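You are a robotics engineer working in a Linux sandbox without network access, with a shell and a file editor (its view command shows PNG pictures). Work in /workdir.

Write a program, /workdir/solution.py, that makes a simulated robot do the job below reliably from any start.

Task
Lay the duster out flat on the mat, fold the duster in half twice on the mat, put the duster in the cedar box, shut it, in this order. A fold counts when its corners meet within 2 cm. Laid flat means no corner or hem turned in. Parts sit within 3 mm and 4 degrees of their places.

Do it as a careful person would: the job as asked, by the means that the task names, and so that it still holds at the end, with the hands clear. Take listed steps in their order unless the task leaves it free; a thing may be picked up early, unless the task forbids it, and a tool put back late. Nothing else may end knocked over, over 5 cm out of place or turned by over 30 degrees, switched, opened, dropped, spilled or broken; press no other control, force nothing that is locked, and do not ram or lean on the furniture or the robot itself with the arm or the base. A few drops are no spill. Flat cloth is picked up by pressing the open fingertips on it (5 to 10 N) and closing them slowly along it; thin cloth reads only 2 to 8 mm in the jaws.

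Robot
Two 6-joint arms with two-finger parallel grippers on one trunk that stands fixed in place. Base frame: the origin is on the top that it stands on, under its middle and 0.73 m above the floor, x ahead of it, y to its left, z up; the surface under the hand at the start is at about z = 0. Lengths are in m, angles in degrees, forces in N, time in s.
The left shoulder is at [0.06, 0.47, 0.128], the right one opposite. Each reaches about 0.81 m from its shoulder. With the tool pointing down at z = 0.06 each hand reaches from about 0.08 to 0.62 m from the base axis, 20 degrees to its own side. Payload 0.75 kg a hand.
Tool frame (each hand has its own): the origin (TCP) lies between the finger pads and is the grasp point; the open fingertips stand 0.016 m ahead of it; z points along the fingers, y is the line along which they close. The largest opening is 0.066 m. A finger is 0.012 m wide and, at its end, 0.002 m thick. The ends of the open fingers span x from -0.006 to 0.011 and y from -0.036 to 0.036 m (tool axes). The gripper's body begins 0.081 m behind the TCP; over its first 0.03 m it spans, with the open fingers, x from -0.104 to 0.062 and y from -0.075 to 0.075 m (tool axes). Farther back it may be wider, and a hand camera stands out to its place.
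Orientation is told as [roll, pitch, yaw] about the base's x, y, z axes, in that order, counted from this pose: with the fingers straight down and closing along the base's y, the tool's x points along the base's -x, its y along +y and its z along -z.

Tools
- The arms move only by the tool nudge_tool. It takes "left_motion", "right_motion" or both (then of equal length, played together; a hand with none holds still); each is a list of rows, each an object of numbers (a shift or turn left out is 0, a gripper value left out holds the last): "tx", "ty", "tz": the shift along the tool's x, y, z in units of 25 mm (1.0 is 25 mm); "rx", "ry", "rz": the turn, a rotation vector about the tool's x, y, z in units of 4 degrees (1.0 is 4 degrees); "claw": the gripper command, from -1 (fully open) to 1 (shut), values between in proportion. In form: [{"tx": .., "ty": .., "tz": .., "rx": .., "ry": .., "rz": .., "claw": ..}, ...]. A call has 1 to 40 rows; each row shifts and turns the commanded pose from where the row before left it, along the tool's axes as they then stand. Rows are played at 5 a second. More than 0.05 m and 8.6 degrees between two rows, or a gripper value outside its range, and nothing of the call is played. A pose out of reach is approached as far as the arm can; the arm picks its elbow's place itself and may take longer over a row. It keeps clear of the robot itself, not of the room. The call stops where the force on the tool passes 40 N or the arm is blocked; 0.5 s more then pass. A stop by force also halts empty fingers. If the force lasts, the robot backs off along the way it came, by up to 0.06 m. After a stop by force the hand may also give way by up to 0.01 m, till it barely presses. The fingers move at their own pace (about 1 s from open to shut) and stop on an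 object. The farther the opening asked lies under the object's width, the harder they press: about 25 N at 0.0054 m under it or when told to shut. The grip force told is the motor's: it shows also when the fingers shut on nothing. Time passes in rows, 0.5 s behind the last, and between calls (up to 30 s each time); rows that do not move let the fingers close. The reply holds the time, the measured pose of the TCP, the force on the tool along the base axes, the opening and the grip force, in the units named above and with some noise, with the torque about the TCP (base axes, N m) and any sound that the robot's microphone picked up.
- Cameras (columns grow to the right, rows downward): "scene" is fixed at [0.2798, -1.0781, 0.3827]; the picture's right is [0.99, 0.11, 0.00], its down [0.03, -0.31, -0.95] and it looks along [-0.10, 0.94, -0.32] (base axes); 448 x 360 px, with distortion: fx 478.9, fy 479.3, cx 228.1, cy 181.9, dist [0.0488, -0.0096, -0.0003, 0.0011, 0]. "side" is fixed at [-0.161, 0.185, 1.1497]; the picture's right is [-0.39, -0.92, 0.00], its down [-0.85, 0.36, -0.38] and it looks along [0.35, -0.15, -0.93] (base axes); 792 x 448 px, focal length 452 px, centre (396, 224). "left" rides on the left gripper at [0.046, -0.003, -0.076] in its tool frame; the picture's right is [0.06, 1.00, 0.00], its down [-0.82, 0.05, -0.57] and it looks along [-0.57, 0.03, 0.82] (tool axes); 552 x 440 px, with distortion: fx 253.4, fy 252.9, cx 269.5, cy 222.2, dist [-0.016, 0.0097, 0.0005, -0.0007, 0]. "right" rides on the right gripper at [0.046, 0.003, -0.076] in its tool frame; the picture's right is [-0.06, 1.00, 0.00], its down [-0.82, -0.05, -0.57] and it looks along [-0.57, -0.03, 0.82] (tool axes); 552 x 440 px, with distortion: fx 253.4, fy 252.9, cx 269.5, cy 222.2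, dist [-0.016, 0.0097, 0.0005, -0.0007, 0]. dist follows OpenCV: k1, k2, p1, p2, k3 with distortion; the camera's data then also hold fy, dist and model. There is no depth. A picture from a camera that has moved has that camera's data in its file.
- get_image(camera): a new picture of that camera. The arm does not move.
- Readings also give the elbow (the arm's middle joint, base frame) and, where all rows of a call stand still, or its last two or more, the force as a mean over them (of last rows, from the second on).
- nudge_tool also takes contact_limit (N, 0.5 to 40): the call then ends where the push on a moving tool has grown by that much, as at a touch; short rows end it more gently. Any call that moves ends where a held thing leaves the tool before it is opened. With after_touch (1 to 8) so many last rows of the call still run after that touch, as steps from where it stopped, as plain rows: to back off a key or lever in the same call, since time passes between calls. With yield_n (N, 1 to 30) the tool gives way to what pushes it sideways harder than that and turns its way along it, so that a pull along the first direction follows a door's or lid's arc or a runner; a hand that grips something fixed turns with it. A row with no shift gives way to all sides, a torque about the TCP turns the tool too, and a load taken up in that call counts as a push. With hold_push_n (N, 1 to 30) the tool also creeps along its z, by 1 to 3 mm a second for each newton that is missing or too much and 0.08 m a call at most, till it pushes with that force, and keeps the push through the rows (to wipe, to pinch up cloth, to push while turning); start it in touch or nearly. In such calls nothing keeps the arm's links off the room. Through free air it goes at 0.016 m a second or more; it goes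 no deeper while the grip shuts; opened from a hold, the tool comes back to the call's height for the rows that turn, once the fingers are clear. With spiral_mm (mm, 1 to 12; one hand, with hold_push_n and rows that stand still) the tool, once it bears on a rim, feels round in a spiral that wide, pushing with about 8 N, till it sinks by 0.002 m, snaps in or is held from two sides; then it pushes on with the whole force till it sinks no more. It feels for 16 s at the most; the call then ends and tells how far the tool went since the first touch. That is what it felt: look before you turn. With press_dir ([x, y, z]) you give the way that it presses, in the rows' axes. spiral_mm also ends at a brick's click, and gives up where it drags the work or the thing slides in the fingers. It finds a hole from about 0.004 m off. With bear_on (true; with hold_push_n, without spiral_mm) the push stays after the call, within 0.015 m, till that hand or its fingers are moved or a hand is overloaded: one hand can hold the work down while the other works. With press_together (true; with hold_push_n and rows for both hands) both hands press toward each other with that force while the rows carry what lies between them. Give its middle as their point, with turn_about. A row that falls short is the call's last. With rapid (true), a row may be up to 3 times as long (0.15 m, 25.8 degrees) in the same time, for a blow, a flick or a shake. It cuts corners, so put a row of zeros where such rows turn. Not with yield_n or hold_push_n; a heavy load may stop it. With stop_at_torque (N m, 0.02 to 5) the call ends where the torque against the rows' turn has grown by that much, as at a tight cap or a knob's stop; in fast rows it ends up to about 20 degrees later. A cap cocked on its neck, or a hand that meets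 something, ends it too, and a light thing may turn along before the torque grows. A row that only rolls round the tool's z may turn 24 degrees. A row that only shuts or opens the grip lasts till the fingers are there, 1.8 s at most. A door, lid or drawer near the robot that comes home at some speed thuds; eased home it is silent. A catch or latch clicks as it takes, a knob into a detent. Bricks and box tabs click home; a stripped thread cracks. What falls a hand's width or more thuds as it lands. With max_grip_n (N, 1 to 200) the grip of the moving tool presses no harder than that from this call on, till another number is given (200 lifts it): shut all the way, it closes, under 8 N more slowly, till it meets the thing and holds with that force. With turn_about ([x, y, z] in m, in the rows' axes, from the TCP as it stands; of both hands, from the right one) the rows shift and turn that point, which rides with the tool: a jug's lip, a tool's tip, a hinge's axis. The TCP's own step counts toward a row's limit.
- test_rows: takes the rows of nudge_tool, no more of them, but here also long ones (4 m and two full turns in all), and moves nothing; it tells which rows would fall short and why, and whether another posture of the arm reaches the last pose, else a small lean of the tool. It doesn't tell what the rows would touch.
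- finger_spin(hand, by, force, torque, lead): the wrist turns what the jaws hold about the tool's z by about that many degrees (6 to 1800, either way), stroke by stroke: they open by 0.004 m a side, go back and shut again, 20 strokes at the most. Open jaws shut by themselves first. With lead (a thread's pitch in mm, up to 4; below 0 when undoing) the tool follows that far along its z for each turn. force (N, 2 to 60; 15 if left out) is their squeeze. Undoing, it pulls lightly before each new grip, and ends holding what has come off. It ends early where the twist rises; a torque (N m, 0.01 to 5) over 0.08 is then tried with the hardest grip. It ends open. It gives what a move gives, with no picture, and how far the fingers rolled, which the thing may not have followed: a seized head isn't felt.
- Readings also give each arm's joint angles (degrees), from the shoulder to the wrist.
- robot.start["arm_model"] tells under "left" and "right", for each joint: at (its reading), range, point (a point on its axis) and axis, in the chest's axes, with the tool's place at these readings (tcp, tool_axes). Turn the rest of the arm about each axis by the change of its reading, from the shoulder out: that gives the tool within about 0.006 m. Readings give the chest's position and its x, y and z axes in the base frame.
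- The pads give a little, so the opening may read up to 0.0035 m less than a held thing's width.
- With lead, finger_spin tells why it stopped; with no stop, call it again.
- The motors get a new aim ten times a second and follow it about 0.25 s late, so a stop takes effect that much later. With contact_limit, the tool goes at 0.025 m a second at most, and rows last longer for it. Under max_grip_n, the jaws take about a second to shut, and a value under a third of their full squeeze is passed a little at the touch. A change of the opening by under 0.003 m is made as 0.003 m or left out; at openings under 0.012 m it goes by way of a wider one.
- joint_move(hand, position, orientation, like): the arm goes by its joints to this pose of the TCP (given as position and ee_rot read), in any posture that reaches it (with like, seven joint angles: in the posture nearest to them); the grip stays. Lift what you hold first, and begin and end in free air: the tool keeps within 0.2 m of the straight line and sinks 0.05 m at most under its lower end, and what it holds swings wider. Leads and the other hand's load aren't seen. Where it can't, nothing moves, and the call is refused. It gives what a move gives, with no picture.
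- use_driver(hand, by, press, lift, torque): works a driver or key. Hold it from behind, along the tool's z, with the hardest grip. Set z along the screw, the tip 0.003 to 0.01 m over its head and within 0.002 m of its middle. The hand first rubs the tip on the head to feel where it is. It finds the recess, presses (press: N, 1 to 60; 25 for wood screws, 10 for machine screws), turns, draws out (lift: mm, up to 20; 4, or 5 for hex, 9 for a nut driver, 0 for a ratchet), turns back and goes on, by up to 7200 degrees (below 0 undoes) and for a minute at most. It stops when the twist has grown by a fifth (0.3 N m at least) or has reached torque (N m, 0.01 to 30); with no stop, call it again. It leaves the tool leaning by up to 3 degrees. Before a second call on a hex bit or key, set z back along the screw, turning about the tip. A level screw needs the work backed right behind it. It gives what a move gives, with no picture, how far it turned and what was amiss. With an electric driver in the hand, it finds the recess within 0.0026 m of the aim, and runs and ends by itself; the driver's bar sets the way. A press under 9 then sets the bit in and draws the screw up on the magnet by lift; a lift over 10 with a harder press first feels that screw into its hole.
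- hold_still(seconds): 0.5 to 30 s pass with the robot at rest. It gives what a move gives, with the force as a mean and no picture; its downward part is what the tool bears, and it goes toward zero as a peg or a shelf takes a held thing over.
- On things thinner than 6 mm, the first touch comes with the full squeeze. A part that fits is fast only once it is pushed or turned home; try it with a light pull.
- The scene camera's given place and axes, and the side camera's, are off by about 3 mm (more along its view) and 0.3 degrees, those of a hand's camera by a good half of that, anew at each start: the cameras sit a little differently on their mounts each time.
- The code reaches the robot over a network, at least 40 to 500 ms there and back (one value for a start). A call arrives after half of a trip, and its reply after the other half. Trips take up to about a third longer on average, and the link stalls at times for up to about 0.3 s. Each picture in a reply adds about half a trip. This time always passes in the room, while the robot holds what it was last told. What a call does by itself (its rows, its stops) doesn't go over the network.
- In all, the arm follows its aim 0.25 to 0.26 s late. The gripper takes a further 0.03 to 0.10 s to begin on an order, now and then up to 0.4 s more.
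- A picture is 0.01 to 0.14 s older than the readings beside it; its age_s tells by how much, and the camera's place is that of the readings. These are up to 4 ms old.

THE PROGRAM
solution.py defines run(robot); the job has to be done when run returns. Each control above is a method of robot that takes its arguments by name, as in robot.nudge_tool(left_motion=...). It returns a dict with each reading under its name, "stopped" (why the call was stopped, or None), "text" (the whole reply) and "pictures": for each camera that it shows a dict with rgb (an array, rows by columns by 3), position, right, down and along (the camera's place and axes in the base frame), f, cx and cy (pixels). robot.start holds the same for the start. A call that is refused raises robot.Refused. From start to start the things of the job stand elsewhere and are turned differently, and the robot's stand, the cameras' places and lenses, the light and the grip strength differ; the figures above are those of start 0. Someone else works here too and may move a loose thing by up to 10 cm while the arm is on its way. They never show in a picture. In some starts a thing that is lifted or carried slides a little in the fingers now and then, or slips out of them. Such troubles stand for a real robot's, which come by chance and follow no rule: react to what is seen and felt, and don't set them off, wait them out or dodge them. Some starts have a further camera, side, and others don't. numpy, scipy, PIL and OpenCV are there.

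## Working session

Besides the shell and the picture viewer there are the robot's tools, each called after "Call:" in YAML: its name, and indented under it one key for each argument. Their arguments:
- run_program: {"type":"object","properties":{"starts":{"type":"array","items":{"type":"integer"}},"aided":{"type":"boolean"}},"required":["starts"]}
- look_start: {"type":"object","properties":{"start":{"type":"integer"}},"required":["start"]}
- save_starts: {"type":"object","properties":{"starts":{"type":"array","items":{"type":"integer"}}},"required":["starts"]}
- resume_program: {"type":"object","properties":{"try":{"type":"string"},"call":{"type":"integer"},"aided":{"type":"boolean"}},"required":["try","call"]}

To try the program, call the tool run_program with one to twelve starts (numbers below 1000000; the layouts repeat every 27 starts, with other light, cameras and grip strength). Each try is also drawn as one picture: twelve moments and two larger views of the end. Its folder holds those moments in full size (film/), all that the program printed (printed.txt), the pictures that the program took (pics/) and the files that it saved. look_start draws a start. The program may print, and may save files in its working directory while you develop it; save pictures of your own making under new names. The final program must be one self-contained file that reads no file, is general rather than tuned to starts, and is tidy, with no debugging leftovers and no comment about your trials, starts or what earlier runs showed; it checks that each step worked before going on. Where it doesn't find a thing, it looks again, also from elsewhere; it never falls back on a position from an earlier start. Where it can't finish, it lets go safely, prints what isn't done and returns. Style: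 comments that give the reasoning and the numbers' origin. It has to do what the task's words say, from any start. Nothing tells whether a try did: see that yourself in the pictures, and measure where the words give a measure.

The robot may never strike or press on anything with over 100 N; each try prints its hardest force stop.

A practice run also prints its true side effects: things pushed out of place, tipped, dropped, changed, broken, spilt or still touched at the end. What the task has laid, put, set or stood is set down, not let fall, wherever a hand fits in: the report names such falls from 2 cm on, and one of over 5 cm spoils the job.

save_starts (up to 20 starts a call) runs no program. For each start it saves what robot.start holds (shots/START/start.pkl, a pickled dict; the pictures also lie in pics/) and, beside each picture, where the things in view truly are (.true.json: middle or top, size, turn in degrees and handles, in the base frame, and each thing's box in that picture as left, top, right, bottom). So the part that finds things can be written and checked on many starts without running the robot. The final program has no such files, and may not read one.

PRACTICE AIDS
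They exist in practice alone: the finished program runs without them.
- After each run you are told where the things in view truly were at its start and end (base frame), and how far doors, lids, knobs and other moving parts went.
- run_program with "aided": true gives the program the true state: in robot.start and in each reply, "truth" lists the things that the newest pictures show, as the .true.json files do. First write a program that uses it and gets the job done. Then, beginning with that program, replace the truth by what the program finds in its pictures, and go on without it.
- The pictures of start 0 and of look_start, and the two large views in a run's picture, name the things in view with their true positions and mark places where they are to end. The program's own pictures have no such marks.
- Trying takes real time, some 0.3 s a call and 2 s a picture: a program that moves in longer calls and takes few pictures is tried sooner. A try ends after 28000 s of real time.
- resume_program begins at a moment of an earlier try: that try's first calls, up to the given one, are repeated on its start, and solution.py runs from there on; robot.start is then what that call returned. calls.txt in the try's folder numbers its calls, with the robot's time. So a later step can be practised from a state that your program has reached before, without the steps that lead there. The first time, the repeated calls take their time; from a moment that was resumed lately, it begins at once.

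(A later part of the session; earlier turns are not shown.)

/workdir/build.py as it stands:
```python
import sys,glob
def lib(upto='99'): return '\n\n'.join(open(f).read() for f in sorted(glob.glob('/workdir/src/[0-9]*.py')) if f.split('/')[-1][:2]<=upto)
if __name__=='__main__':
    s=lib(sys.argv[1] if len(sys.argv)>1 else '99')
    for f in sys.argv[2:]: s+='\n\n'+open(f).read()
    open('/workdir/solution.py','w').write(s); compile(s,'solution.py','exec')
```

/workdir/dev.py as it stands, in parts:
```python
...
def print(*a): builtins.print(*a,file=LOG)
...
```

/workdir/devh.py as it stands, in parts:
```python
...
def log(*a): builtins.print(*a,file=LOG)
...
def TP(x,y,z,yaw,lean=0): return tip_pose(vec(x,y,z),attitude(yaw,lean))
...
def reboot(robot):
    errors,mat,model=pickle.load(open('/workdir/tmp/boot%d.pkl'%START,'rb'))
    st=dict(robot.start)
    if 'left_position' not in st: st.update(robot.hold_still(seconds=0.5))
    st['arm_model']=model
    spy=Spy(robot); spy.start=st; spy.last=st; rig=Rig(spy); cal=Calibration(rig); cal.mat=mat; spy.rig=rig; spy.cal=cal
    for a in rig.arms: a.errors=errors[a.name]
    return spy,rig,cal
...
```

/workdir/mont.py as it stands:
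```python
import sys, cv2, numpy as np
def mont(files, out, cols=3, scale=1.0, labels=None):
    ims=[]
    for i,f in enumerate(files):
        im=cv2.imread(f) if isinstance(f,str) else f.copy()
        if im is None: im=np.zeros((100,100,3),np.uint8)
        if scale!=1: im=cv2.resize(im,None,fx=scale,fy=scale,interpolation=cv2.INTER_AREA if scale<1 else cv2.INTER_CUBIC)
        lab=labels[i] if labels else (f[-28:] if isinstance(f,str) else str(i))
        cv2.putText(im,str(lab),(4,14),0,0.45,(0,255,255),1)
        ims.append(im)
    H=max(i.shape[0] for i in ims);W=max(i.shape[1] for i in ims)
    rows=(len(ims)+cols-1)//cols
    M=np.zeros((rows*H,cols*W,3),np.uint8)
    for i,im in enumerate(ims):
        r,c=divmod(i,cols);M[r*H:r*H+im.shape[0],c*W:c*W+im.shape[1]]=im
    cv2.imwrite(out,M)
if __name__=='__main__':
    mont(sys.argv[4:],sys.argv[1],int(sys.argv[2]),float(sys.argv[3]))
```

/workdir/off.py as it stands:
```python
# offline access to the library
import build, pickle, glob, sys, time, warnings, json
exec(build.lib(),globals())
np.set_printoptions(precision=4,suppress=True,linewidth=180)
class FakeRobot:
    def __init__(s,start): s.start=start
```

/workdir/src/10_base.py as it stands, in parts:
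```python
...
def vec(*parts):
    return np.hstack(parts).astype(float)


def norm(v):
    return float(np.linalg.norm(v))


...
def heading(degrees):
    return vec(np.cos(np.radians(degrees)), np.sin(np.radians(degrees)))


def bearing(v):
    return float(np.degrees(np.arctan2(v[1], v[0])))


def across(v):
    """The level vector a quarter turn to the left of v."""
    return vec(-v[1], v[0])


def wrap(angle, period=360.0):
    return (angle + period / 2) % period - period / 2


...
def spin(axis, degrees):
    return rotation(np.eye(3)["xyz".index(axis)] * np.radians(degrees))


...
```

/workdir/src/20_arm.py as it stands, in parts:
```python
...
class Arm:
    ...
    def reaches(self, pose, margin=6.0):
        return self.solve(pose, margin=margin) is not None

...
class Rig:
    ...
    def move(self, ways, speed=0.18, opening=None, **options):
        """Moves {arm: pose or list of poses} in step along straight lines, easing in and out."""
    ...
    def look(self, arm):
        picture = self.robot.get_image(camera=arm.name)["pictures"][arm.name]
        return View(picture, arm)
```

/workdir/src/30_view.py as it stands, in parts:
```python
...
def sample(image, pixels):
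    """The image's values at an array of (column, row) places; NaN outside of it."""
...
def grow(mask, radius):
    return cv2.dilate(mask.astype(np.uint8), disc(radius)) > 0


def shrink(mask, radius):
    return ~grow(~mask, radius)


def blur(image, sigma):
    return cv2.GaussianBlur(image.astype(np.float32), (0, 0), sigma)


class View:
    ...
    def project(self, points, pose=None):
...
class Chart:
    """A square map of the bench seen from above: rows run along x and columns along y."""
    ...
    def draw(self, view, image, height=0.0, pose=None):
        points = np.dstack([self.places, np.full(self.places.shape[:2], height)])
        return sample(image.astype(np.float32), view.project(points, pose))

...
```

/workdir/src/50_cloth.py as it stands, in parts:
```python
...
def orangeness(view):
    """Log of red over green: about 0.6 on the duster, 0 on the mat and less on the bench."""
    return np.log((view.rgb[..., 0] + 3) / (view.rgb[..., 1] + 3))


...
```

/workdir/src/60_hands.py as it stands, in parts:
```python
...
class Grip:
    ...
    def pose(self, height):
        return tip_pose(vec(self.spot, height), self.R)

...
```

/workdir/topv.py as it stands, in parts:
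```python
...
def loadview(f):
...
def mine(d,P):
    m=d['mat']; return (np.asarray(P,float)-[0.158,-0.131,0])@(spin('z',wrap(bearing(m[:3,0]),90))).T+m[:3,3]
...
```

View /workdir/start0/pics/000_side.png

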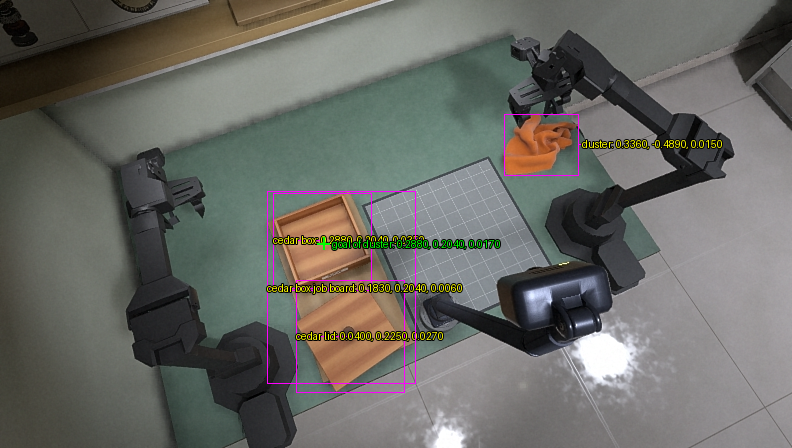

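```bash
cd /workdir; cat > exp.py <<'E'
def main(robot):
    spy,rig,cal=reboot(robot); L,R=rig.left,rig.right
    for T in [TP(0.30,0.2,0.24,0,-25),TP(0.2,0.28,0.24,-90,-10),TP(0.29,0.19,0.17,-90,-25),TP(0.07,0.19,0.16,-90,-25),TP(0.07,0.225,0.09,-90,0),TP(0.2,0.3,0.10,-130,25)]:
        log('reach',L.reaches(T))
        if L.reaches(T): rig.move({L:T},speed=0.24); rig.look(L)
    log('TRUTH',{k:(v.get('centre'),v.get('yaw')) for k,v in spy.truth.items()})
E
python3 build.py 70 devh.py exp.py
```

```text
(no output)
```

Call:
run_program:
  starts: [0,1,2,3,4,5,6,7]
  aided: true

```text
start 0: the program ran to its end; ended at 16 s after 12 calls; force stops 0; side effects: none; picture: runs/035_start0/film.png
truly, at the start (base frame, m): duster middle [0.336, -0.489, 0.015], its own corners [[0.339, -0.611, 0.025], [0.289, -0.561, 0.018], [0.284, -0.347, 0.003], [0.419, -0.525, 0.023]], 36% lying open; mat top [0.158, -0.131, 0.0], turned 90.0 degrees; duster box top [0.288, 0.204, 0.017], turned -180.0 degrees; cedar lid middle [0.04, 0.225, 0.027], turned -79.0 degrees; cedar box middle [0.288, 0.204, 0.035], turned -90.0 degrees; cedar box job board middle [0.183, 0.204, 0.006], turned -90.0 degrees
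truly, at the end (base frame, m): duster middle [0.336, -0.489, 0.015], its own corners [[0.339, -0.611, 0.025], [0.289, -0.561, 0.018], [0.284, -0.347, 0.003], [0.419, -0.525, 0.023]], 36% lying open; mat top [0.158, -0.131, 0.0], turned 90.0 degrees; duster box top [0.288, 0.204, 0.017], turned -180.0 degrees; cedar lid middle [0.04, 0.225, 0.027], turned -79.0 degrees; cedar box job board middle [0.183, 0.204, 0.006], turned -90.0 degrees; cedar box middle [0.288, 0.204, 0.035], turned -90.0 degrees

start 1: the program ran to its end; ended at 13 s after 12 calls; force stops 0; side effects: none; picture: runs/035_start1/film.png
truly, at the start (base frame, m): duster middle [0.312, -0.491, 0.015], its own corners [[0.369, -0.597, 0.02], [0.293, -0.578, 0.011], [0.278, -0.372, 0.007], [0.392, -0.494, 0.021]], 30% lying open; mat top [0.158, -0.131, 0.0], turned 90.0 degrees; duster box top [0.288, 0.204, 0.017], turned -180.0 degrees; cedar lid middle [0.063, 0.204, 0.027], turned -90.0 degrees; cedar box middle [0.288, 0.204, 0.035], turned -90.0 degrees; cedar box job board middle [0.183, 0.204, 0.006], turned -90.0 degrees
truly, at the end (base frame, m): duster middle [0.312, -0.491, 0.015], its own corners [[0.369, -0.597, 0.02], [0.293, -0.578, 0.011], [0.278, -0.372, 0.007], [0.392, -0.494, 0.021]], 30% lying open; mat top [0.158, -0.131, 0.0], turned 90.0 degrees; duster box top [0.288, 0.204, 0.017], turned -180.0 degrees; cedar lid middle [0.063, 0.204, 0.027], turned -90.0 degrees; cedar box job board middle [0.183, 0.204, 0.006], turned -90.0 degrees; cedar box middle [0.288, 0.204, 0.035], turned -90.0 degrees

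start 2: the program ran to its end; ended at 14 s after 12 calls; force stops 0; side effects: none; picture: runs/035_start2/film.png
truly, at the start (base frame, m): duster middle [0.329, -0.473, 0.015], its own corners [[0.402, -0.538, 0.001], [0.339, -0.585, 0.001], [0.266, -0.367, 0.001], [0.412, -0.475, 0.01]], 36% lying open; mat top [0.158, -0.131, 0.0], turned 90.0 degrees; duster box top [0.288, 0.204, 0.017], turned -180.0 degrees; cedar lid middle [0.063, 0.204, 0.027], turned -90.0 degrees; cedar box middle [0.288, 0.204, 0.035], turned -90.0 degrees; cedar box job board middle [0.183, 0.204, 0.006], turned -90.0 degrees
truly, at the end (base frame, m): duster middle [0.329, -0.473, 0.015], its own corners [[0.402, -0.538, 0.001], [0.339, -0.585, 0.001], [0.266, -0.367, 0.001], [0.412, -0.475, 0.01]], 36% lying open; mat top [0.158, -0.131, 0.0], turned 90.0 degrees; duster box top [0.288, 0.204, 0.017], turned -180.0 degrees; cedar lid middle [0.063, 0.204, 0.027], turned -90.0 degrees; cedar box job board middle [0.183, 0.204, 0.006], turned -90.0 degrees; cedar box middle [0.288, 0.204, 0.035], turned -90.0 degrees

start 3: the program ran to its end; ended at 14 s after 12 calls; force stops 0; side effects: none; picture: runs/035_start3/film.png
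truly, at the start (base frame, m): duster middle [0.256, -0.436, 0.015], its own corners [[0.297, -0.559, 0.019], [0.223, -0.532, 0.011], [0.224, -0.326, 0.001], [0.337, -0.433, 0.005]], 37% lying open; mat top [0.158, -0.131, 0.0], turned 90.0 degrees; duster box top [0.288, 0.204, 0.017], turned -180.0 degrees; cedar lid middle [0.058, 0.235, 0.027], turned 170.0 degrees; cedar box middle [0.288, 0.204, 0.035], turned -90.0 degrees; cedar box job board middle [0.183, 0.204, 0.006], turned -90.0 degrees
truly, at the end (base frame, m): duster middle [0.256, -0.436, 0.015], its own corners [[0.297, -0.559, 0.019], [0.223, -0.532, 0.011], [0.224, -0.326, 0.001], [0.337, -0.433, 0.005]], 37% lying open; mat top [0.158, -0.131, 0.0], turned 90.0 degrees; duster box top [0.288, 0.204, 0.017], turned -180.0 degrees; cedar lid middle [0.058, 0.235, 0.027], turned 170.0 degrees; cedar box job board middle [0.183, 0.204, 0.006], turned -90.0 degrees; cedar box middle [0.288, 0.204, 0.035], turned -90.0 degrees

start 4: the program ran to its end; ended at 19 s after 12 calls; force stops 0; side effects: none; picture: runs/035_start4/film.png
truly, at the start (base frame, m): duster middle [0.315, -0.477, 0.016], its own corners [[0.343, -0.598, 0.016], [0.271, -0.555, 0.014], [0.281, -0.35, 0.001], [0.397, -0.494, 0.014]], 36% lying open; mat top [0.158, -0.131, 0.0], turned 90.0 degrees; duster box top [0.288, 0.204, 0.017], turned -180.0 degrees; cedar lid middle [0.063, 0.204, 0.027], turned -90.0 degrees; cedar box middle [0.288, 0.204, 0.035], turned -90.0 degrees; cedar box job board middle [0.183, 0.204, 0.006], turned -90.0 degrees
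truly, at the end (base frame, m): duster middle [0.315, -0.477, 0.016], its own corners [[0.343, -0.598, 0.016], [0.271, -0.555, 0.014], [0.281, -0.35, 0.001], [0.397, -0.494, 0.014]], 36% lying open; mat top [0.158, -0.131, 0.0], turned 90.0 degrees; duster box top [0.288, 0.204, 0.017], turned -180.0 degrees; cedar lid middle [0.063, 0.204, 0.027], turned -90.0 degrees; cedar box job board middle [0.183, 0.204, 0.006], turned -90.0 degrees; cedar box middle [0.288, 0.204, 0.035], turned -90.0 degrees

start 5: the program ran to its end; ended at 17 s after 12 calls; force stops 0; side effects: none; picture: runs/035_start5/film.png
truly, at the start (base frame, m): duster middle [0.269, -0.467, 0.017], its own corners [[0.33, -0.558, 0.006], [0.255, -0.539, 0.025], [0.195, -0.348, 0.003], [0.332, -0.5, 0.007]], 30% lying open; mat top [0.158, -0.131, 0.0], turned 90.0 degrees; duster box top [0.288, 0.204, 0.017], turned -180.0 degrees; cedar lid middle [0.063, 0.204, 0.027], turned -90.0 degrees; cedar box middle [0.288, 0.204, 0.035], turned -90.0 degrees; cedar box job board middle [0.183, 0.204, 0.006], turned -90.0 degrees
truly, at the end (base frame, m): duster middle [0.269, -0.467, 0.017], its own corners [[0.33, -0.558, 0.006], [0.255, -0.539, 0.025], [0.195, -0.348, 0.003], [0.332, -0.5, 0.007]], 30% lying open; mat top [0.158, -0.131, 0.0], turned 90.0 degrees; duster box top [0.288, 0.204, 0.017], turned -180.0 degrees; cedar lid middle [0.063, 0.204, 0.027], turned -90.0 degrees; cedar box job board middle [0.183, 0.204, 0.006], turned -90.0 degrees; cedar box middle [0.288, 0.204, 0.035], turned -90.0 degrees

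start 6: the program ran to its end; ended at 14 s after 12 calls; force stops 0; side effects: none; picture: runs/035_start6/film.png
truly, at the start (base frame, m): duster middle [0.362, -0.477, 0.016], its own corners [[0.387, -0.596, 0.019], [0.314, -0.568, 0.001], [0.321, -0.334, 0.002], [0.436, -0.508, 0.023]], 36% lying open; mat top [0.158, -0.131, 0.0], turned 90.0 degrees; duster box top [0.288, 0.204, 0.017], turned -180.0 degrees; cedar lid middle [0.063, 0.204, 0.027], turned -90.0 degrees; cedar box middle [0.288, 0.204, 0.035], turned -90.0 degrees; cedar box job board middle [0.183, 0.204, 0.006], turned -90.0 degrees
truly, at the end (base frame, m): duster middle [0.362, -0.477, 0.016], its own corners [[0.387, -0.596, 0.019], [0.314, -0.568, 0.001], [0.321, -0.334, 0.002], [0.436, -0.508, 0.023]], 36% lying open; mat top [0.158, -0.131, 0.0], turned 90.0 degrees; duster box top [0.288, 0.204, 0.017], turned -180.0 degrees; cedar lid middle [0.054, 0.175, 0.027], turned -90.0 degrees; cedar box job board middle [0.183, 0.204, 0.006], turned -90.0 degrees; cedar box middle [0.288, 0.204, 0.035], turned -90.0 degrees

start 7: the program ran to its end; ended at 15 s after 12 calls; force stops 0; side effects: none; picture: runs/035_start7/film.png
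truly, at the start (base frame, m): duster middle [0.351, -0.476, 0.016], its own corners [[0.375, -0.588, 0.01], [0.303, -0.555, 0.001], [0.333, -0.337, 0.002], [0.419, -0.521, 0.001]], 33% lying open; mat top [0.158, -0.131, 0.0], turned 90.0 degrees; duster box top [0.288, 0.204, 0.017], turned -180.0 degrees; cedar lid middle [0.063, 0.204, 0.027], turned -90.0 degrees; cedar box middle [0.288, 0.204, 0.035], turned -90.0 degrees; cedar box job board middle [0.183, 0.204, 0.006], turned -90.0 degrees
truly, at the end (base frame, m): duster middle [0.351, -0.476, 0.016], its own corners [[0.375, -0.588, 0.01], [0.303, -0.555, 0.001], [0.333, -0.337, 0.002], [0.419, -0.521, 0.001]], 33% lying open; mat top [0.158, -0.131, 0.0], turned 90.0 degrees; duster box top [0.288, 0.204, 0.017], turned -180.0 degrees; cedar lid middle [0.063, 0.174, 0.027], turned -90.0 degrees; cedar box job board middle [0.183, 0.204, 0.006], turned -90.0 degrees; cedar box middle [0.288, 0.204, 0.035], turned -90.0 degrees
```

```bash
cd /workdir; d=$(ls -d runs/*_start0 | tail -1); echo $d; ls $d $d/pics | head -40; grep -h -E "reach|TRUTH|CRASH" $d/log.txt; python3 mont.py tmp/a.png 3 0.96 $(ls $d/pics/*left.png | tail -6)
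```

```text
runs/035_start0
runs/035_start0:
calls.txt
film
film.png
log.txt
look001.pkl
look002.pkl
look003.pkl
look004.pkl
look005.pkl
look006.pkl
pics
printed.txt
solution.py

runs/035_start0/pics:
000_left.json
000_left.png
000_right.json
000_right.png
000_scene.json
000_scene.png
000_side.json
000_side.png
002_left.json
002_left.png
005_left.json
005_left.png
007_left.json
007_left.png
009_left.json
009_left.png
012_left.json
012_left.png
014_left.json
014_left.png
reach True
reach True
reach True
reach True
reach True
reach True
TRUTH {'duster': ([0.336, -0.489, 0.015], None), 'mat': (None, 90.0), 'duster box': (None, -180.0), 'cedar lid': ([0.04, 0.225, 0.027], -79.0), 'cedar box': ([0.288, 0.204, 0.035], -90.0), 'cedar box job board': ([0.183, 0.204, 0.006], -90.0)}
```

View /workdir/tmp/a.png

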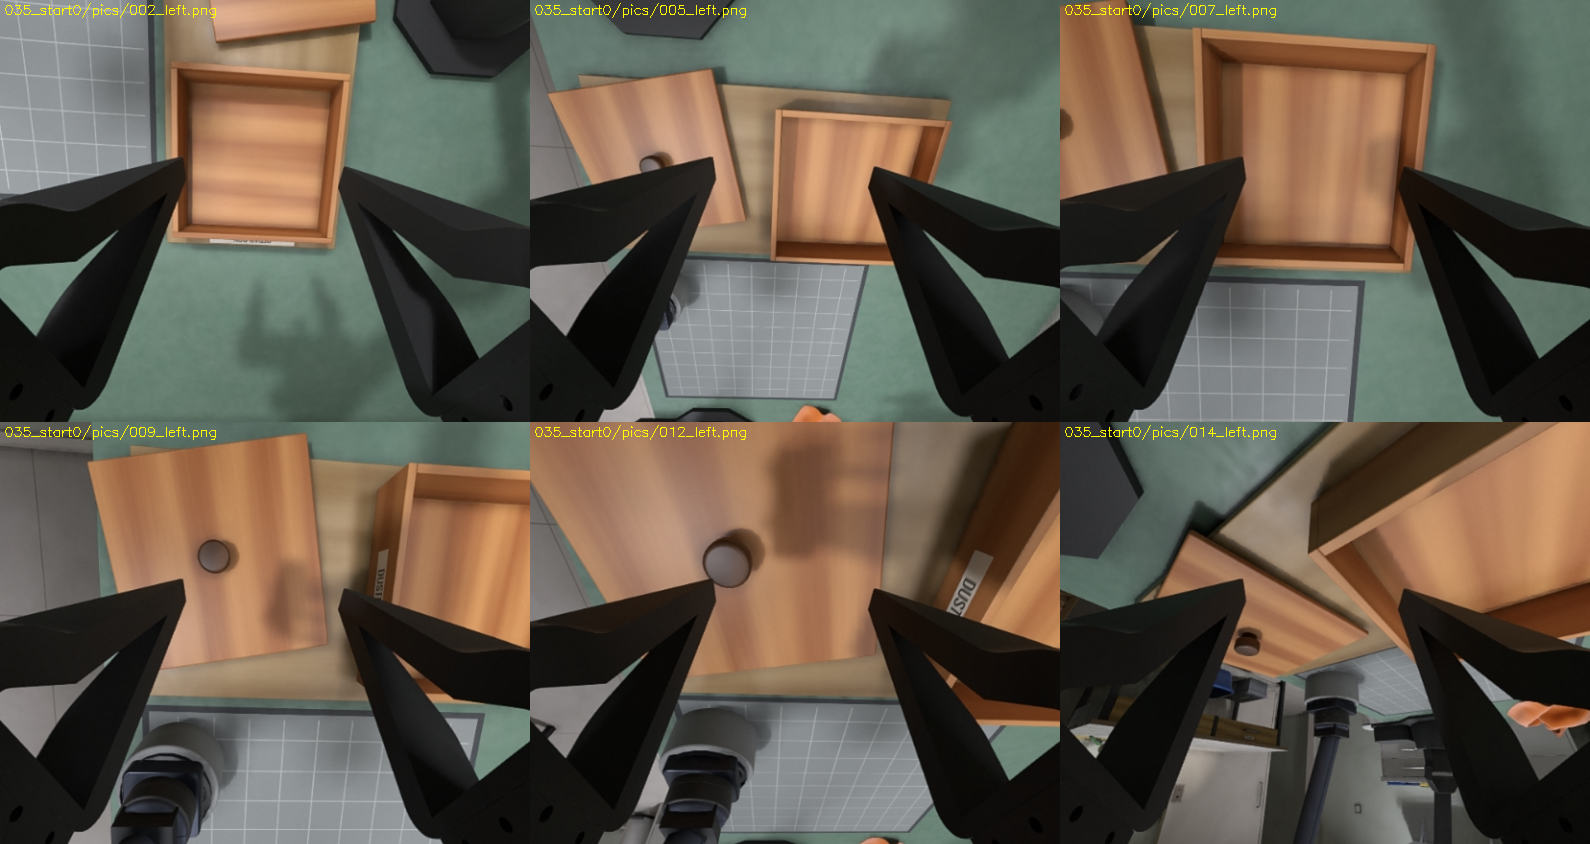

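```bash
cd /workdir; cat > t1.py <<'E'
from topv import *
ims=[];labs=[]
for s in (1,3,4,6):
    for n,mid,h in ((3,(0.288,0.204),0.059),(4,(0.06,0.21),0.025)):
        v=loadview('runs/035_start%d/look%03d.pkl'%(s,n)); ch=Chart(vec(mid),0.30,0.00076)
        ims.append(np.nan_to_num(ch.draw(v,v.raw,h)).astype(np.uint8)[...,::-1].copy()); labs.append('%d %d'%(s,n))
        o=np.nan_to_num(ch.draw(v,orangeness(v),h)); ims.append(cv2.applyColorMap(np.clip((o+0.2)*255/1.0,0,255).astype(np.uint8),cv2.COLORMAP_JET)); labs.append('')
mont(ims,'tmp/a.png',4,1,labs)
a=cv2.imread('runs/035_start1/pics/'+sorted(f for f in __import__('os').listdir('runs/035_start1/pics') if f.endswith('left.png'))[-1])
cv2.imwrite('tmp/b.png',cv2.resize(a[90:290,100:340],None,fx=4,fy=4,interpolation=cv2.INTER_CUBIC))
E
python3 t1.py
```

```text
(no output)
```

View /workdir/tmp/a.png

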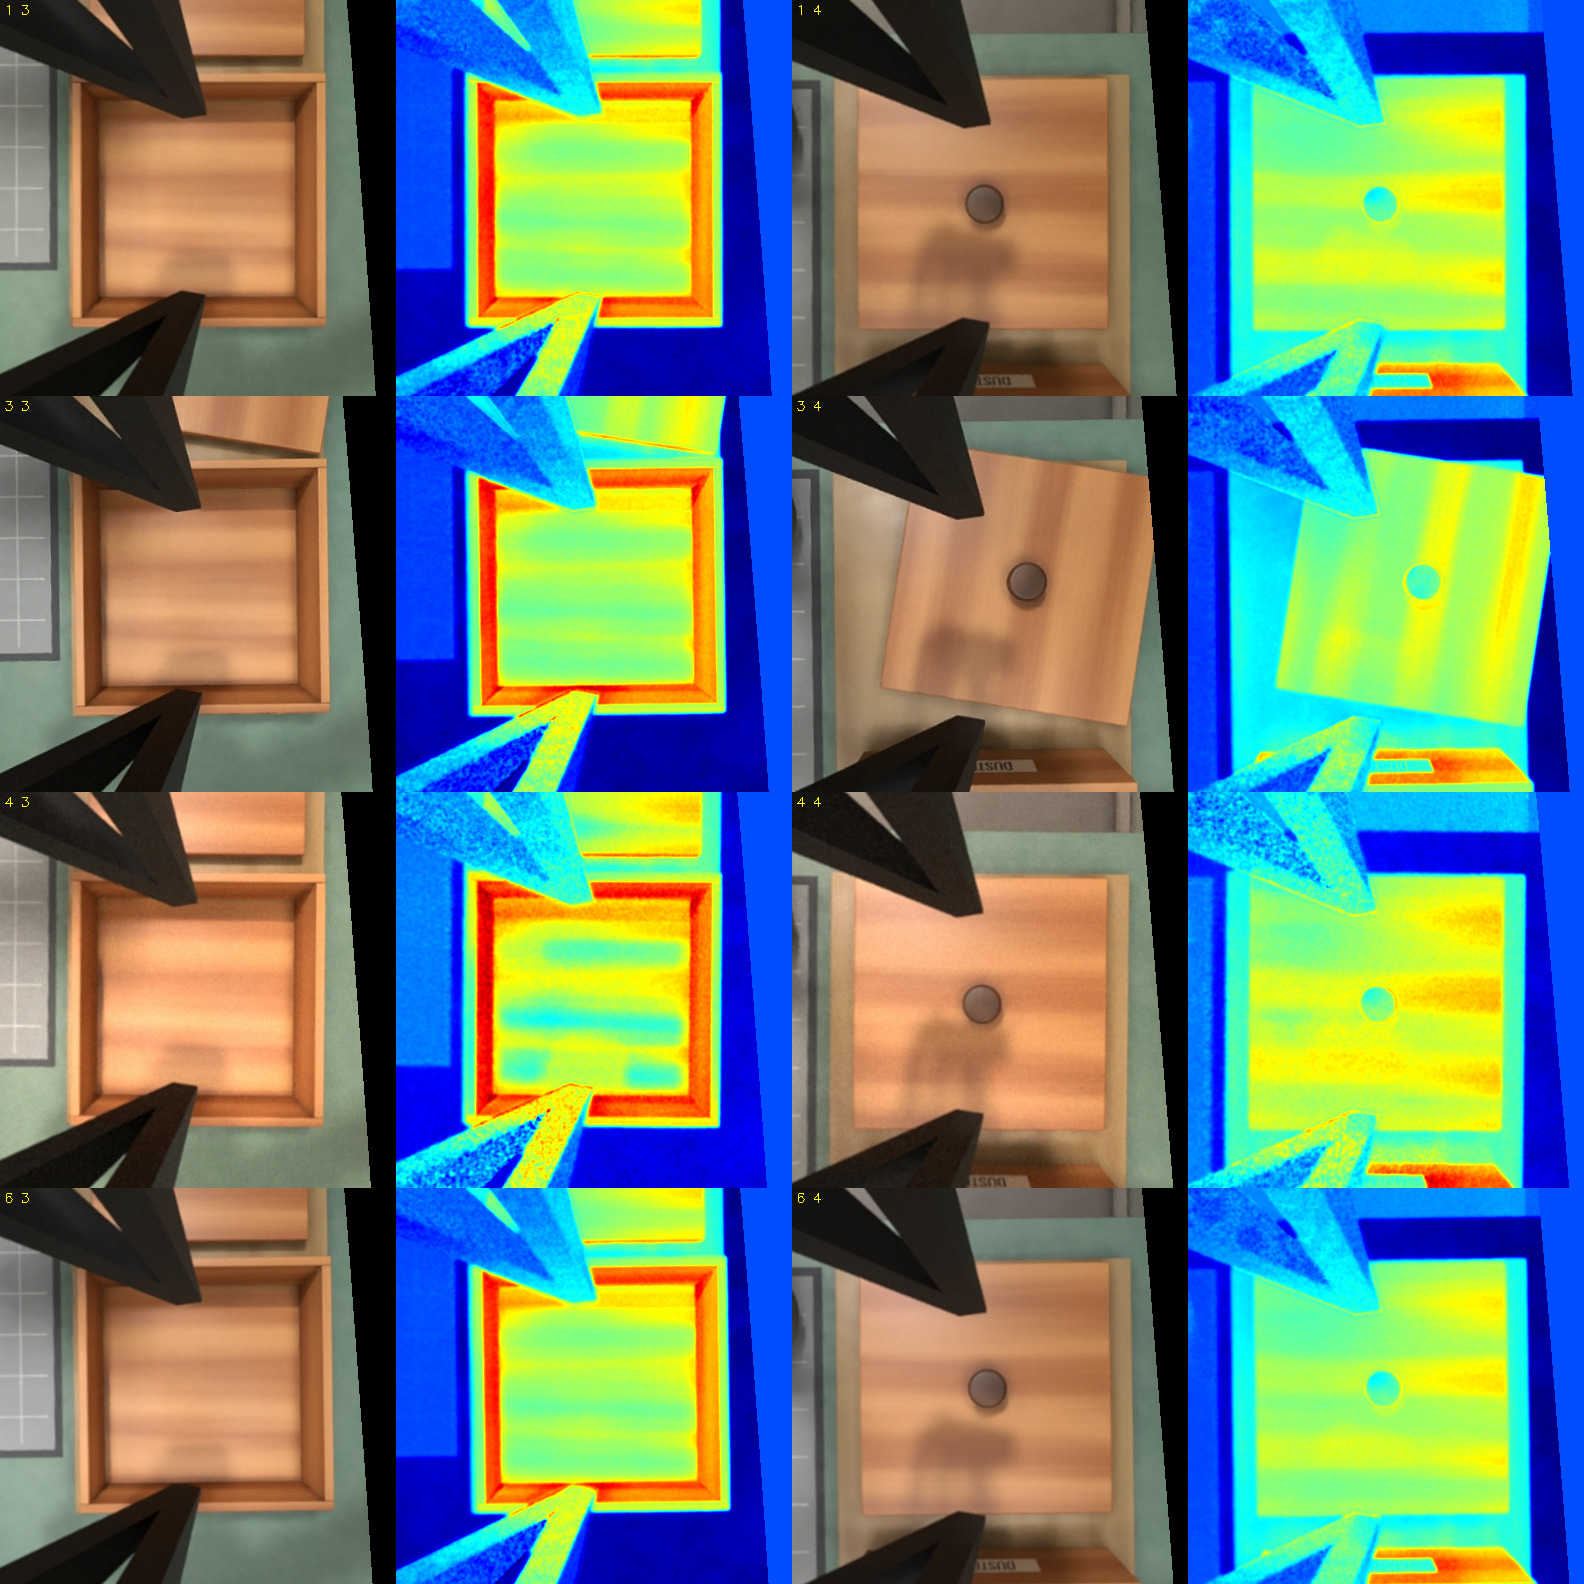

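View /workdir/tmp/b.png

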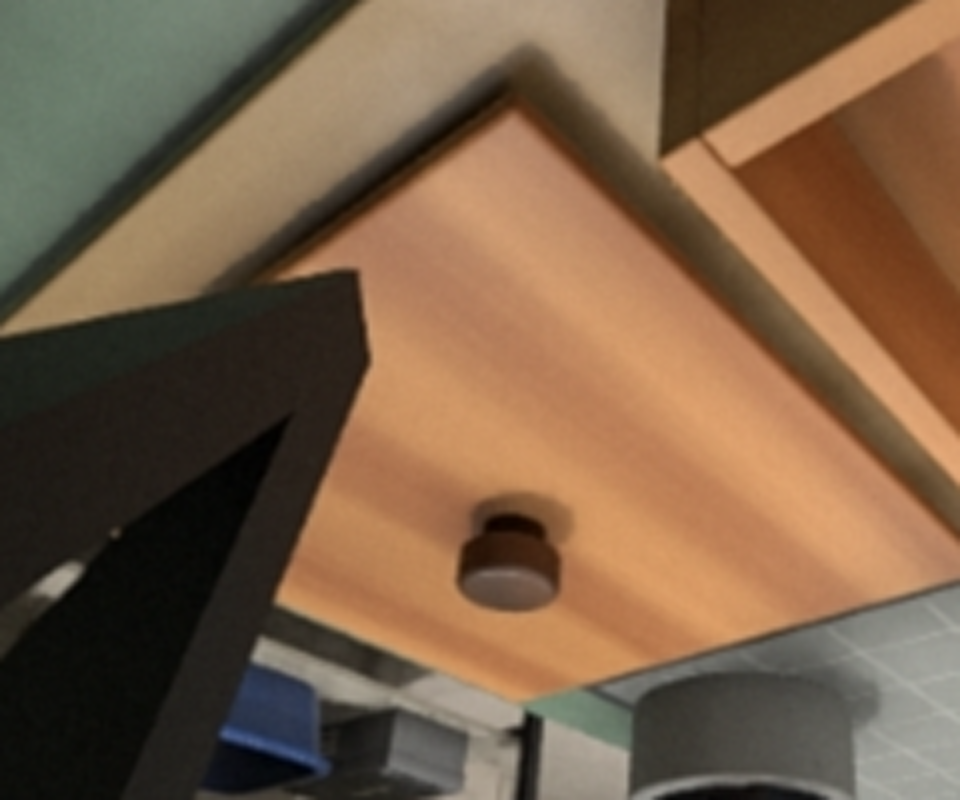

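```bash
cd /workdir; cat > src/55_box.py <<'E'
# ---------------------------------------------------------------- seeing the box and its lid

# Measured on the parts, which stand on a board 11 mm thick.
BOX_OUTER, BOX_INNER = 0.194, 0.176
BOX_FLOOR, BOX_RIM = 0.017, 0.059
LID_TOP, LID_PLUG, KNOB_HEIGHT, KNOB_WIDTH = 0.022, 0.005, 0.021, 0.026


def log_colours(view):
    """Log of red, green and blue; NaN where the black fingers are in the way."""
    brightest = view.rgb.max(2)
    black = grow(shrink(brightest < 0.3 * np.percentile(brightest, 80), 3), 6)
    return np.where(black[..., None], np.nan, np.log(view.rgb + 6)).astype(np.float32)


def contrast(inner, outer):
    """How unlike two log colours are; hue counts more than brightness, which shadows change."""
    step = inner - outer
    return np.sqrt(step.mean(-1) ** 2 + 9 * (step[..., 0] - step[..., 1]) ** 2)


class Square:
    """A level square with sharp edges: the box's rim (two of them) or the lid (one, and a knob)."""

    def __init__(self, height, sizes, knob=False):
        self.height, self.sizes, self.knob = height, sizes, knob
        self.middle = self.yaw = None

    def search(self, view, near=None, within=0.12):
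        """Slides the edges over a top view, at every yaw."""
        colours, cell, best = log_colours(view), 0.002, -1.0
        eye = view.pose[:2, 3]
        for yaw in range(0, 90, 2):
            grid = Chart((0, 0), 0.7, cell).places @ spin("z", yaw)[:2, :2].T + eye
            level = lambda z: sample(colours, view.project(np.dstack([grid, np.full(grid.shape[:2], z)])))
            top, sides = level(self.height), []
            for axis in (0, 1):
                edges = np.nan_to_num(contrast(np.roll(top, 1, axis), np.roll(top, -1, axis)))
                run = round(min(self.sizes) / cell)
                lines = cv2.blur(np.minimum(edges, 0.3), (run, 1) if axis == 0 else (1, run))
                sides += [np.roll(lines, round(sign * size / 2 / cell), axis)
                          for size in self.sizes for sign in (1, -1)]
            score = np.sqrt(np.maximum(sides, 0)).mean(0)
            wood = np.nan_to_num(top[..., 0] - top[..., 1]) > 0.2
            score *= cv2.blur(wood.astype(np.float32), (run, run)) > 0.4
            if self.knob:
                red = level(self.height + KNOB_HEIGHT)[..., 0]
                red = np.nan_to_num(red, nan=np.nanmedian(top[..., 0][wood]) if wood.any() else 0.0)
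                score *= cv2.blur(red, (31, 31)) - cv2.blur(red, (9, 9)) > 0.1
            if near is not None:
                score *= np.linalg.norm(grid - near, axis=2) < within
            if score.max() > best:
                best, self.yaw = score.max(), yaw
                self.middle = grid[np.unravel_index(score.argmax(), score.shape)]
        return best

    def refine(self, views):
        """Fits middle and yaw to the edges; True if at least three sides bear the fit out."""
        marks = [(size / 2 * heading(90 * side) + spot * size * heading(90 * side + 90), heading(90 * side), side)
                 for size in self.sizes for side in range(4) for spot in np.linspace(-0.45, 0.45, 25)]
        places, normals, sides = (np.array(column) for column in zip(*marks))
        colours = [log_colours(view) for view in views]
        for reach in (0.004, 0.003, 0.002):
            R = spin("z", self.yaw)[:2, :2]
            offsets = np.arange(-reach, reach + 1e-6, 0.00025)
            probes = (places[:, None] + normals[:, None] * offsets[:, None]) @ R.T + self.middle
            found = []
            for view, image in zip(views, colours):
                inner, outer = (sample(image, view.project(np.dstack([
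                    probes + (normals @ R.T)[:, None] * by, np.full(probes.shape[:2], self.height)])))
                    for by in (-0.001, 0.001))
                strength = contrast(inner, outer)
                whole = np.isfinite(strength).all(1)
                strength = np.nan_to_num(strength)
                peak = strength.argmax(1)
                weights = np.clip(strength - 0.7 * strength.max(1)[:, None], 1e-9, None)
                weights *= np.abs(np.arange(len(offsets)) - peak[:, None]) < 6
                seen = whole & (strength.max(1) > 0.1) & (peak > 0) & (peak < len(offsets) - 1)
                found.append(np.c_[np.arange(len(places)), weights @ offsets / weights.sum(1), whole, seen])
            index, shift, whole, seen = np.vstack(found).T
            index, seen = index.astype(int), seen > 0
            if seen.sum() < 20:
                return False
            lever = places[index, 0] * normals[index, 1] - places[index, 1] * normals[index, 0]
            A = np.c_[normals[index], lever][seen]
            fit = least_squares(lambda x: A @ x - shift[seen] * 1000, np.zeros(3), loss="cauchy", f_scale=0.5)
            self.middle, self.yaw = self.middle + R @ fit.x[:2] / 1000, self.yaw + np.degrees(fit.x[2] / 1000)
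        agree = np.bincount(sides[index[seen]][np.abs(fit.fun) < 1.2], minlength=4)
        self.dbg = (agree, whole.sum(), [round(float(np.median(fit.fun[sides[index[seen]] == s])), 2) for s in range(4) if (sides[index[seen]] == s).any()])
        return np.sort(agree)[1] >= 6 and agree.sum() > 0.6 * whole.sum()
E
cat > t1.py <<'E'
from topv import *
for s in range(8):
    vs=[loadview('runs/035_start%d/look%03d.pkl'%(s,n)) for n in range(1,7)]
    for n in (0,1,2):
        v=vs[n]; t=time.time(); q=Square(BOX_RIM,(BOX_OUTER,BOX_INNER)); sc=q.search(v); ok=q.refine([v]); tr=mine(v.d,[0.288,0.204,0])[:2]
        print(s,'box',n,'%.2f'%sc,ok,np.round((q.middle-tr)*1000,1),round(wrap(q.yaw-bearing(v.d['mat'][:3,0]),90),2),q.dbg,'%.1fs'%(time.time()-t))
    for n in (1,3):
        v=vs[n]; q=Square(LID_TOP,(BOX_OUTER,),True); sc=q.search(v); ok=q.refine([v]); T=v.d['truth']['cedar lid']; tr=mine(v.d,T['centre'])[:2]
        print(s,'lid',n,'%.2f'%sc,ok,np.round((q.middle-tr)*1000,1),round(wrap(q.yaw-T['yaw']-bearing(v.d['mat'][:3,0]),90),2),getattr(q,'dbg',0))
E
python3 t1.py
```

```text
0 box 0 0.51 False [-0.2  0.9] 0.06 (array([25, 25, 25,  0]), np.float64(174.0), [-0.79, -0.06, -0.15, -1.34]) 1.8s
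0 box 1 0.45 True [ 0.  -0.9] -0.04 (array([ 9, 25, 25, 44]), np.float64(163.0), [0.13, -0.28, 0.05, -0.34]) 1.7s
0 box 2 0.47 False [ 0.4 -1.7] -0.06 (array([31,  0, 14, 45]), np.float64(156.0), [-1.03, -1.34, -0.07, -0.12]) 1.5s
0 lid 1 0.45 True [-0.3 -0.3] -0.22 (array([23, 25, 14,  8]), np.float64(72.0), [0.21, -0.01, 0.69, -0.06])
0 lid 3 0.50 True [0.6 0.2] -0.06 (array([25, 24, 15, 22]), np.float64(87.0), [-0.02, 0.07, -0.04, 0.1])
1 box 0 0.50 False [-0.1  0.9] 0.13 (array([29, 25, 25,  8]), np.float64(174.0), [-0.93, -0.1, -0.12, -1.17]) 1.2s
1 box 1 0.45 True [-0.1 -0.4] -0.05 (array([14, 25, 27, 41]), np.float64(159.0), [0.22, -0.23, 0.04, -0.2]) 1.3s
1 box 2 0.47 True [ 0.5 -1.5] -0.03 (array([26, 13, 12, 50]), np.float64(150.0), [-0.65, -1.2, 0.02, -0.06]) 1.8s
1 lid 1 0.33 False [148.6   7. ] 4.45 (array([0, 8, 0, 7]), np.float64(96.0), [-0.04, 0.04])
1 lid 3 0.48 True [0.2 0.6] -0.01 (array([18, 25,  0, 25]), np.float64(80.0), [0.01, 0.03, 0.04])
2 box 0 0.52 True [0.4 1.8] 0.07 (array([43, 25, 25, 16]), np.float64(181.0), [-0.94, -0.16, 0.0, -1.1]) 1.2s
2 box 1 0.45 True [-0.2 -0.7] -0.05 (array([ 9, 25, 25, 41]), np.float64(159.0), [0.05, -0.21, 0.01, -0.5]) 1.5s
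2 box 2 0.48 True [ 0.5 -1.9] -0.01 (array([27, 24, 13, 50]), np.float64(153.0), [-0.6, -1.08, 0.01, -0.11]) 1.5s
2 lid 1 0.33 False [103.8  -0.8] -0.43 (array([ 0, 21,  0, 12]), np.float64(88.0), [0.05, 0.21])
2 lid 3 0.49 True [-0.4 -1.3] -0.02 (array([17, 25,  0, 25]), np.float64(80.0), [0.04, -0.16, -0.2])
3 box 0 0.48 False [7.1 1.2] 0.11 (array([17, 39, 36,  4]), np.float64(174.0), [-0.35, 0.17, -0.1, -0.48]) 1.4s
3 box 1 0.46 True [-0.4 -0.6] 0.01 (array([ 9, 25, 25, 41]), np.float64(162.0), [-0.46, -0.1, 0.07, -0.56]) 1.3s
3 box 2 0.46 True [ 0.8 -1.9] 0.09 (array([31, 25, 13, 30]), np.float64(156.0), [-0.84, -1.1, -0.1, -0.2]) 1.4s
3 lid 1 0.46 True [-0.6 -0.1] 0.35 (array([25, 17,  7, 20]), np.float64(76.0), [-0.06, 0.56, -0.14, 0.33])
3 lid 3 0.48 True [-0.2 -0. ] 0.49 (array([16, 17, 19, 25]), np.float64(79.0), [0.31, 0.43, 0.17, 0.19])
4 box 0 0.51 False [7.  9.5] 0.15 (array([16,  1, 25, 26]), np.float64(187.0), [-0.47, -0.41, -0.18, 0.82]) 1.2s
4 box 1 0.46 True [-0.3  0.4] 0.14 (array([13, 26, 27, 38]), np.float64(159.0), [0.11, -0.06, -0.15, -0.03]) 1.2s
4 box 2 0.46 True [-0.8 -0.9] -0.04 (array([16, 25, 13, 49]), np.float64(153.0), [-0.5, -0.92, -1.26, -0.24]) 1.3s
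4 lid 1 0.37 False [102.   -0.3] -0.62 (array([ 5, 17,  1, 12]), np.float64(86.0), [0.57, -0.04, 0.12, -0.09])
4 lid 3 0.45 True [ 0.3 -2.6] 0.09 (array([15, 15,  0, 25]), np.float64(78.0), [-0.02, -0.86, -0.3])
5 box 0 0.52 True [0.1 1.2] 0.09 (array([48, 25, 25, 14]), np.float64(176.0), [-0.82, -0.1, -0.03, -1.08]) 1.2s
5 box 1 0.45 True [-0.3 -0.6] 0.0 (array([12, 25, 27, 46]), np.float64(159.0), [0.07, -0.29, 0.03, -0.21]) 1.3s
5 box 2 0.46 True [ 0.2 -1.5] 0.12 (array([29, 21, 13, 50]), np.float64(154.0), [-0.51, -1.03, 0.01, -0.12]) 1.5s
5 lid 1 0.32 False [102.9  -1.3] -0.48 (array([ 0, 21,  0, 12]), np.float64(82.0), [0.03, 0.14])
5 lid 3 0.49 True [-0.3 -0.8] 0.02 (array([19, 25,  0, 24]), np.float64(81.0), [0.0, -0.13, -0.06])
6 box 0 0.50 False [0.4 1. ] -0.01 (array([38, 38, 25,  4]), np.float64(176.0), [-0.78, -0.08, -0.11, -1.32]) 1.3s
6 box 1 0.46 True [ 0.1 -1.4] -0.12 (array([11, 25, 28, 42]), np.float64(163.0), [0.01, -0.44, -0.0, -0.27]) 1.7s
6 box 2 0.46 False [ 0.8 -0.8] -0.01 (array([25, 25, 14, 12]), np.float64(157.0), [-0.94, -0.13, -0.01, -1.2]) 1.3s
6 lid 1 0.33 False [104.4   0.6] -0.08 (array([ 0, 21,  0, 12]), np.float64(83.0), [0.03, 0.12])
6 lid 3 0.48 True [ 0.7 -0.5] 0.03 (array([20, 25,  0, 24]), np.float64(82.0), [-0.02, 0.01, -0.02])
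7 box 0 0.51 True [0.6 1.6] 0.09 (array([48, 25, 25, 14]), np.float64(179.0), [-0.73, -0.16, -0.17, -1.11]) 1.3s
7 box 1 0.46 True [-0.6 -0.6] -0.08 (array([ 8, 25, 28, 46]), np.float64(160.0), [-0.61, -0.27, -0.1, -0.23]) 1.3s
7 box 2 0.48 True [ 0.3 -1.7] -0.0 (array([28, 23, 12, 50]), np.float64(152.0), [-0.85, -1.08, -0.07, -0.05]) 1.5s
7 lid 1 0.34 False [152.3   4.9] 4.72 (array([ 0, 11,  0,  9]), np.float64(96.0), [0.32, 0.1])
7 lid 3 0.48 True [-0.1 -1.1] -0.01 (array([19, 25,  0, 24]), np.float64(81.0), [0.0, -0.22, -0.28])
```

```bash
cd /workdir; cat > t1.py <<'E'
from topv import *
def edges(v,mid,yaw,size,h,reach=0.004):
    out=[]; im=log_colours(v); offs=np.arange(-reach,reach+1e-6,0.0001)
    for side in range(4):
        n=heading(yaw+90*side); t=across(n); P=mid+n*size/2+np.linspace(-0.4,0.4,30)[:,None]*size*t
        pr=P[:,None]+n*offs[:,None]
        a,b=(sample(im,v.project(np.dstack([pr+n*by,np.full(pr.shape[:2],h)]))) for by in(-0.0007,0.0007))
        c=contrast(a,b); ok=np.isfinite(c).all(1)
        out.append((round(offs[c[ok].mean(0).argmax()]*1000,1),round(float(c[ok].mean(0).max()),2)) if ok.sum()>4 else (np.nan,0))
    return [(float(a),b) for a,b in out]
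for s in (0,1,5):
    vs=[loadview('runs/035_start%d/look%03d.pkl'%(s,n)) for n in range(1,7)]
    for n in (0,2):
        v=vs[n]; mid=mine(v.d,[0.288,0.204,0])[:2]; yaw=wrap(bearing(v.d['mat'][:3,0]),90)
        print(s,n,'cam',v.pose[:3,3],'outer',edges(v,mid,yaw,0.194,0.059,0.003),'inner',edges(v,mid,yaw,0.178,0.059,0.003))
    for n in (3,4,5):
        v=vs[n]; T=v.d['truth']['cedar lid']; mid=mine(v.d,T['centre'])[:2]
        print(s,n,'cam',v.pose[:3,3],'lid',edges(v,mid,wrap(T['yaw'],90)+yaw,0.194,0.022))
E
python3 t1.py
```

```text
0 0 cam [0.2939 0.1978 0.343 ] outer [(-0.5, 0.29), (3.0, 0.37), (0.4, 0.18), (0.7, 0.17)] inner [(0.4, 0.33), (-0.0, 0.37), (1.4, 0.53), (1.7, 0.79)]
0 2 cam [0.2843 0.1954 0.2708] outer [(0.3, 0.77), (-0.2, 0.82), (-0.3, 0.2), (2.4, 0.44)] inner [(0.5, 0.47), (0.4, 0.54), (0.8, 0.66), (0.7, 0.76)]
0 3 cam [0.0679 0.1925 0.2581] lid [(0.6, 0.31), (0.1, 0.74), (-0.5, 0.58), (-0.3, 0.22)]
0 4 cam [0.0673 0.2736 0.1795] lid [(0.5, 0.55), (nan, 0), (-1.4, 0.64), (-0.7, 0.17)]
0 5 cam [0.2485 0.3685 0.162 ] lid [(-0.3, 0.44), (-0.8, 0.9), (0.7, 0.11), (0.6, 0.09)]
1 0 cam [0.2975 0.1971 0.3393] outer [(-0.7, 0.28), (3.0, 0.35), (0.2, 0.17), (0.5, 0.15)] inner [(0.2, 0.3), (-0.1, 0.33), (1.0, 0.52), (1.2, 0.72)]
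1 2 cam [0.2838 0.195  0.2712] outer [(-0.0, 0.72), (-0.4, 0.78), (-0.6, 0.19), (2.1, 0.42)] inner [(0.5, 0.44), (0.3, 0.49), (0.5, 0.61), (0.4, 0.69)]
1 3 cam [0.0661 0.1904 0.2582] lid [(0.2, 0.26), (0.6, 0.26), (2.4, 0.44), (-0.6, 0.19)]
1 4 cam [0.0667 0.2717 0.1827] lid [(-0.0, 0.38), (nan, 0), (-0.0, 0.77), (-1.0, 0.13)]
1 5 cam [0.2487 0.3671 0.1647] lid [(-0.8, 0.41), (2.9, 0.78), (3.2, 0.16), (3.5, 0.16)]
5 0 cam [0.2976 0.1979 0.3408] outer [(-0.8, 0.27), (3.0, 0.28), (-0.0, 0.17), (-0.1, 0.16)] inner [(0.1, 0.32), (0.3, 0.33), (0.8, 0.46), (0.5, 0.67)]
5 2 cam [0.2845 0.1932 0.269 ] outer [(-0.5, 0.72), (-0.4, 0.78), (-0.2, 0.19), (1.8, 0.46)] inner [(-0.0, 0.45), (0.2, 0.5), (0.9, 0.59), (0.5, 0.64)]
5 3 cam [0.068  0.1888 0.2548] lid [(-0.3, 0.25), (-0.6, 0.27), (3.0, 0.45), (0.9, 0.19)]
5 4 cam [0.0685 0.2691 0.1783] lid [(-0.0, 0.37), (nan, 0), (0.9, 0.82), (0.9, 0.14)]
5 5 cam [0.2488 0.3657 0.163 ] lid [(-1.1, 0.36), (3.7, 0.7), (3.1, 0.16), (1.9, 0.16)]
```

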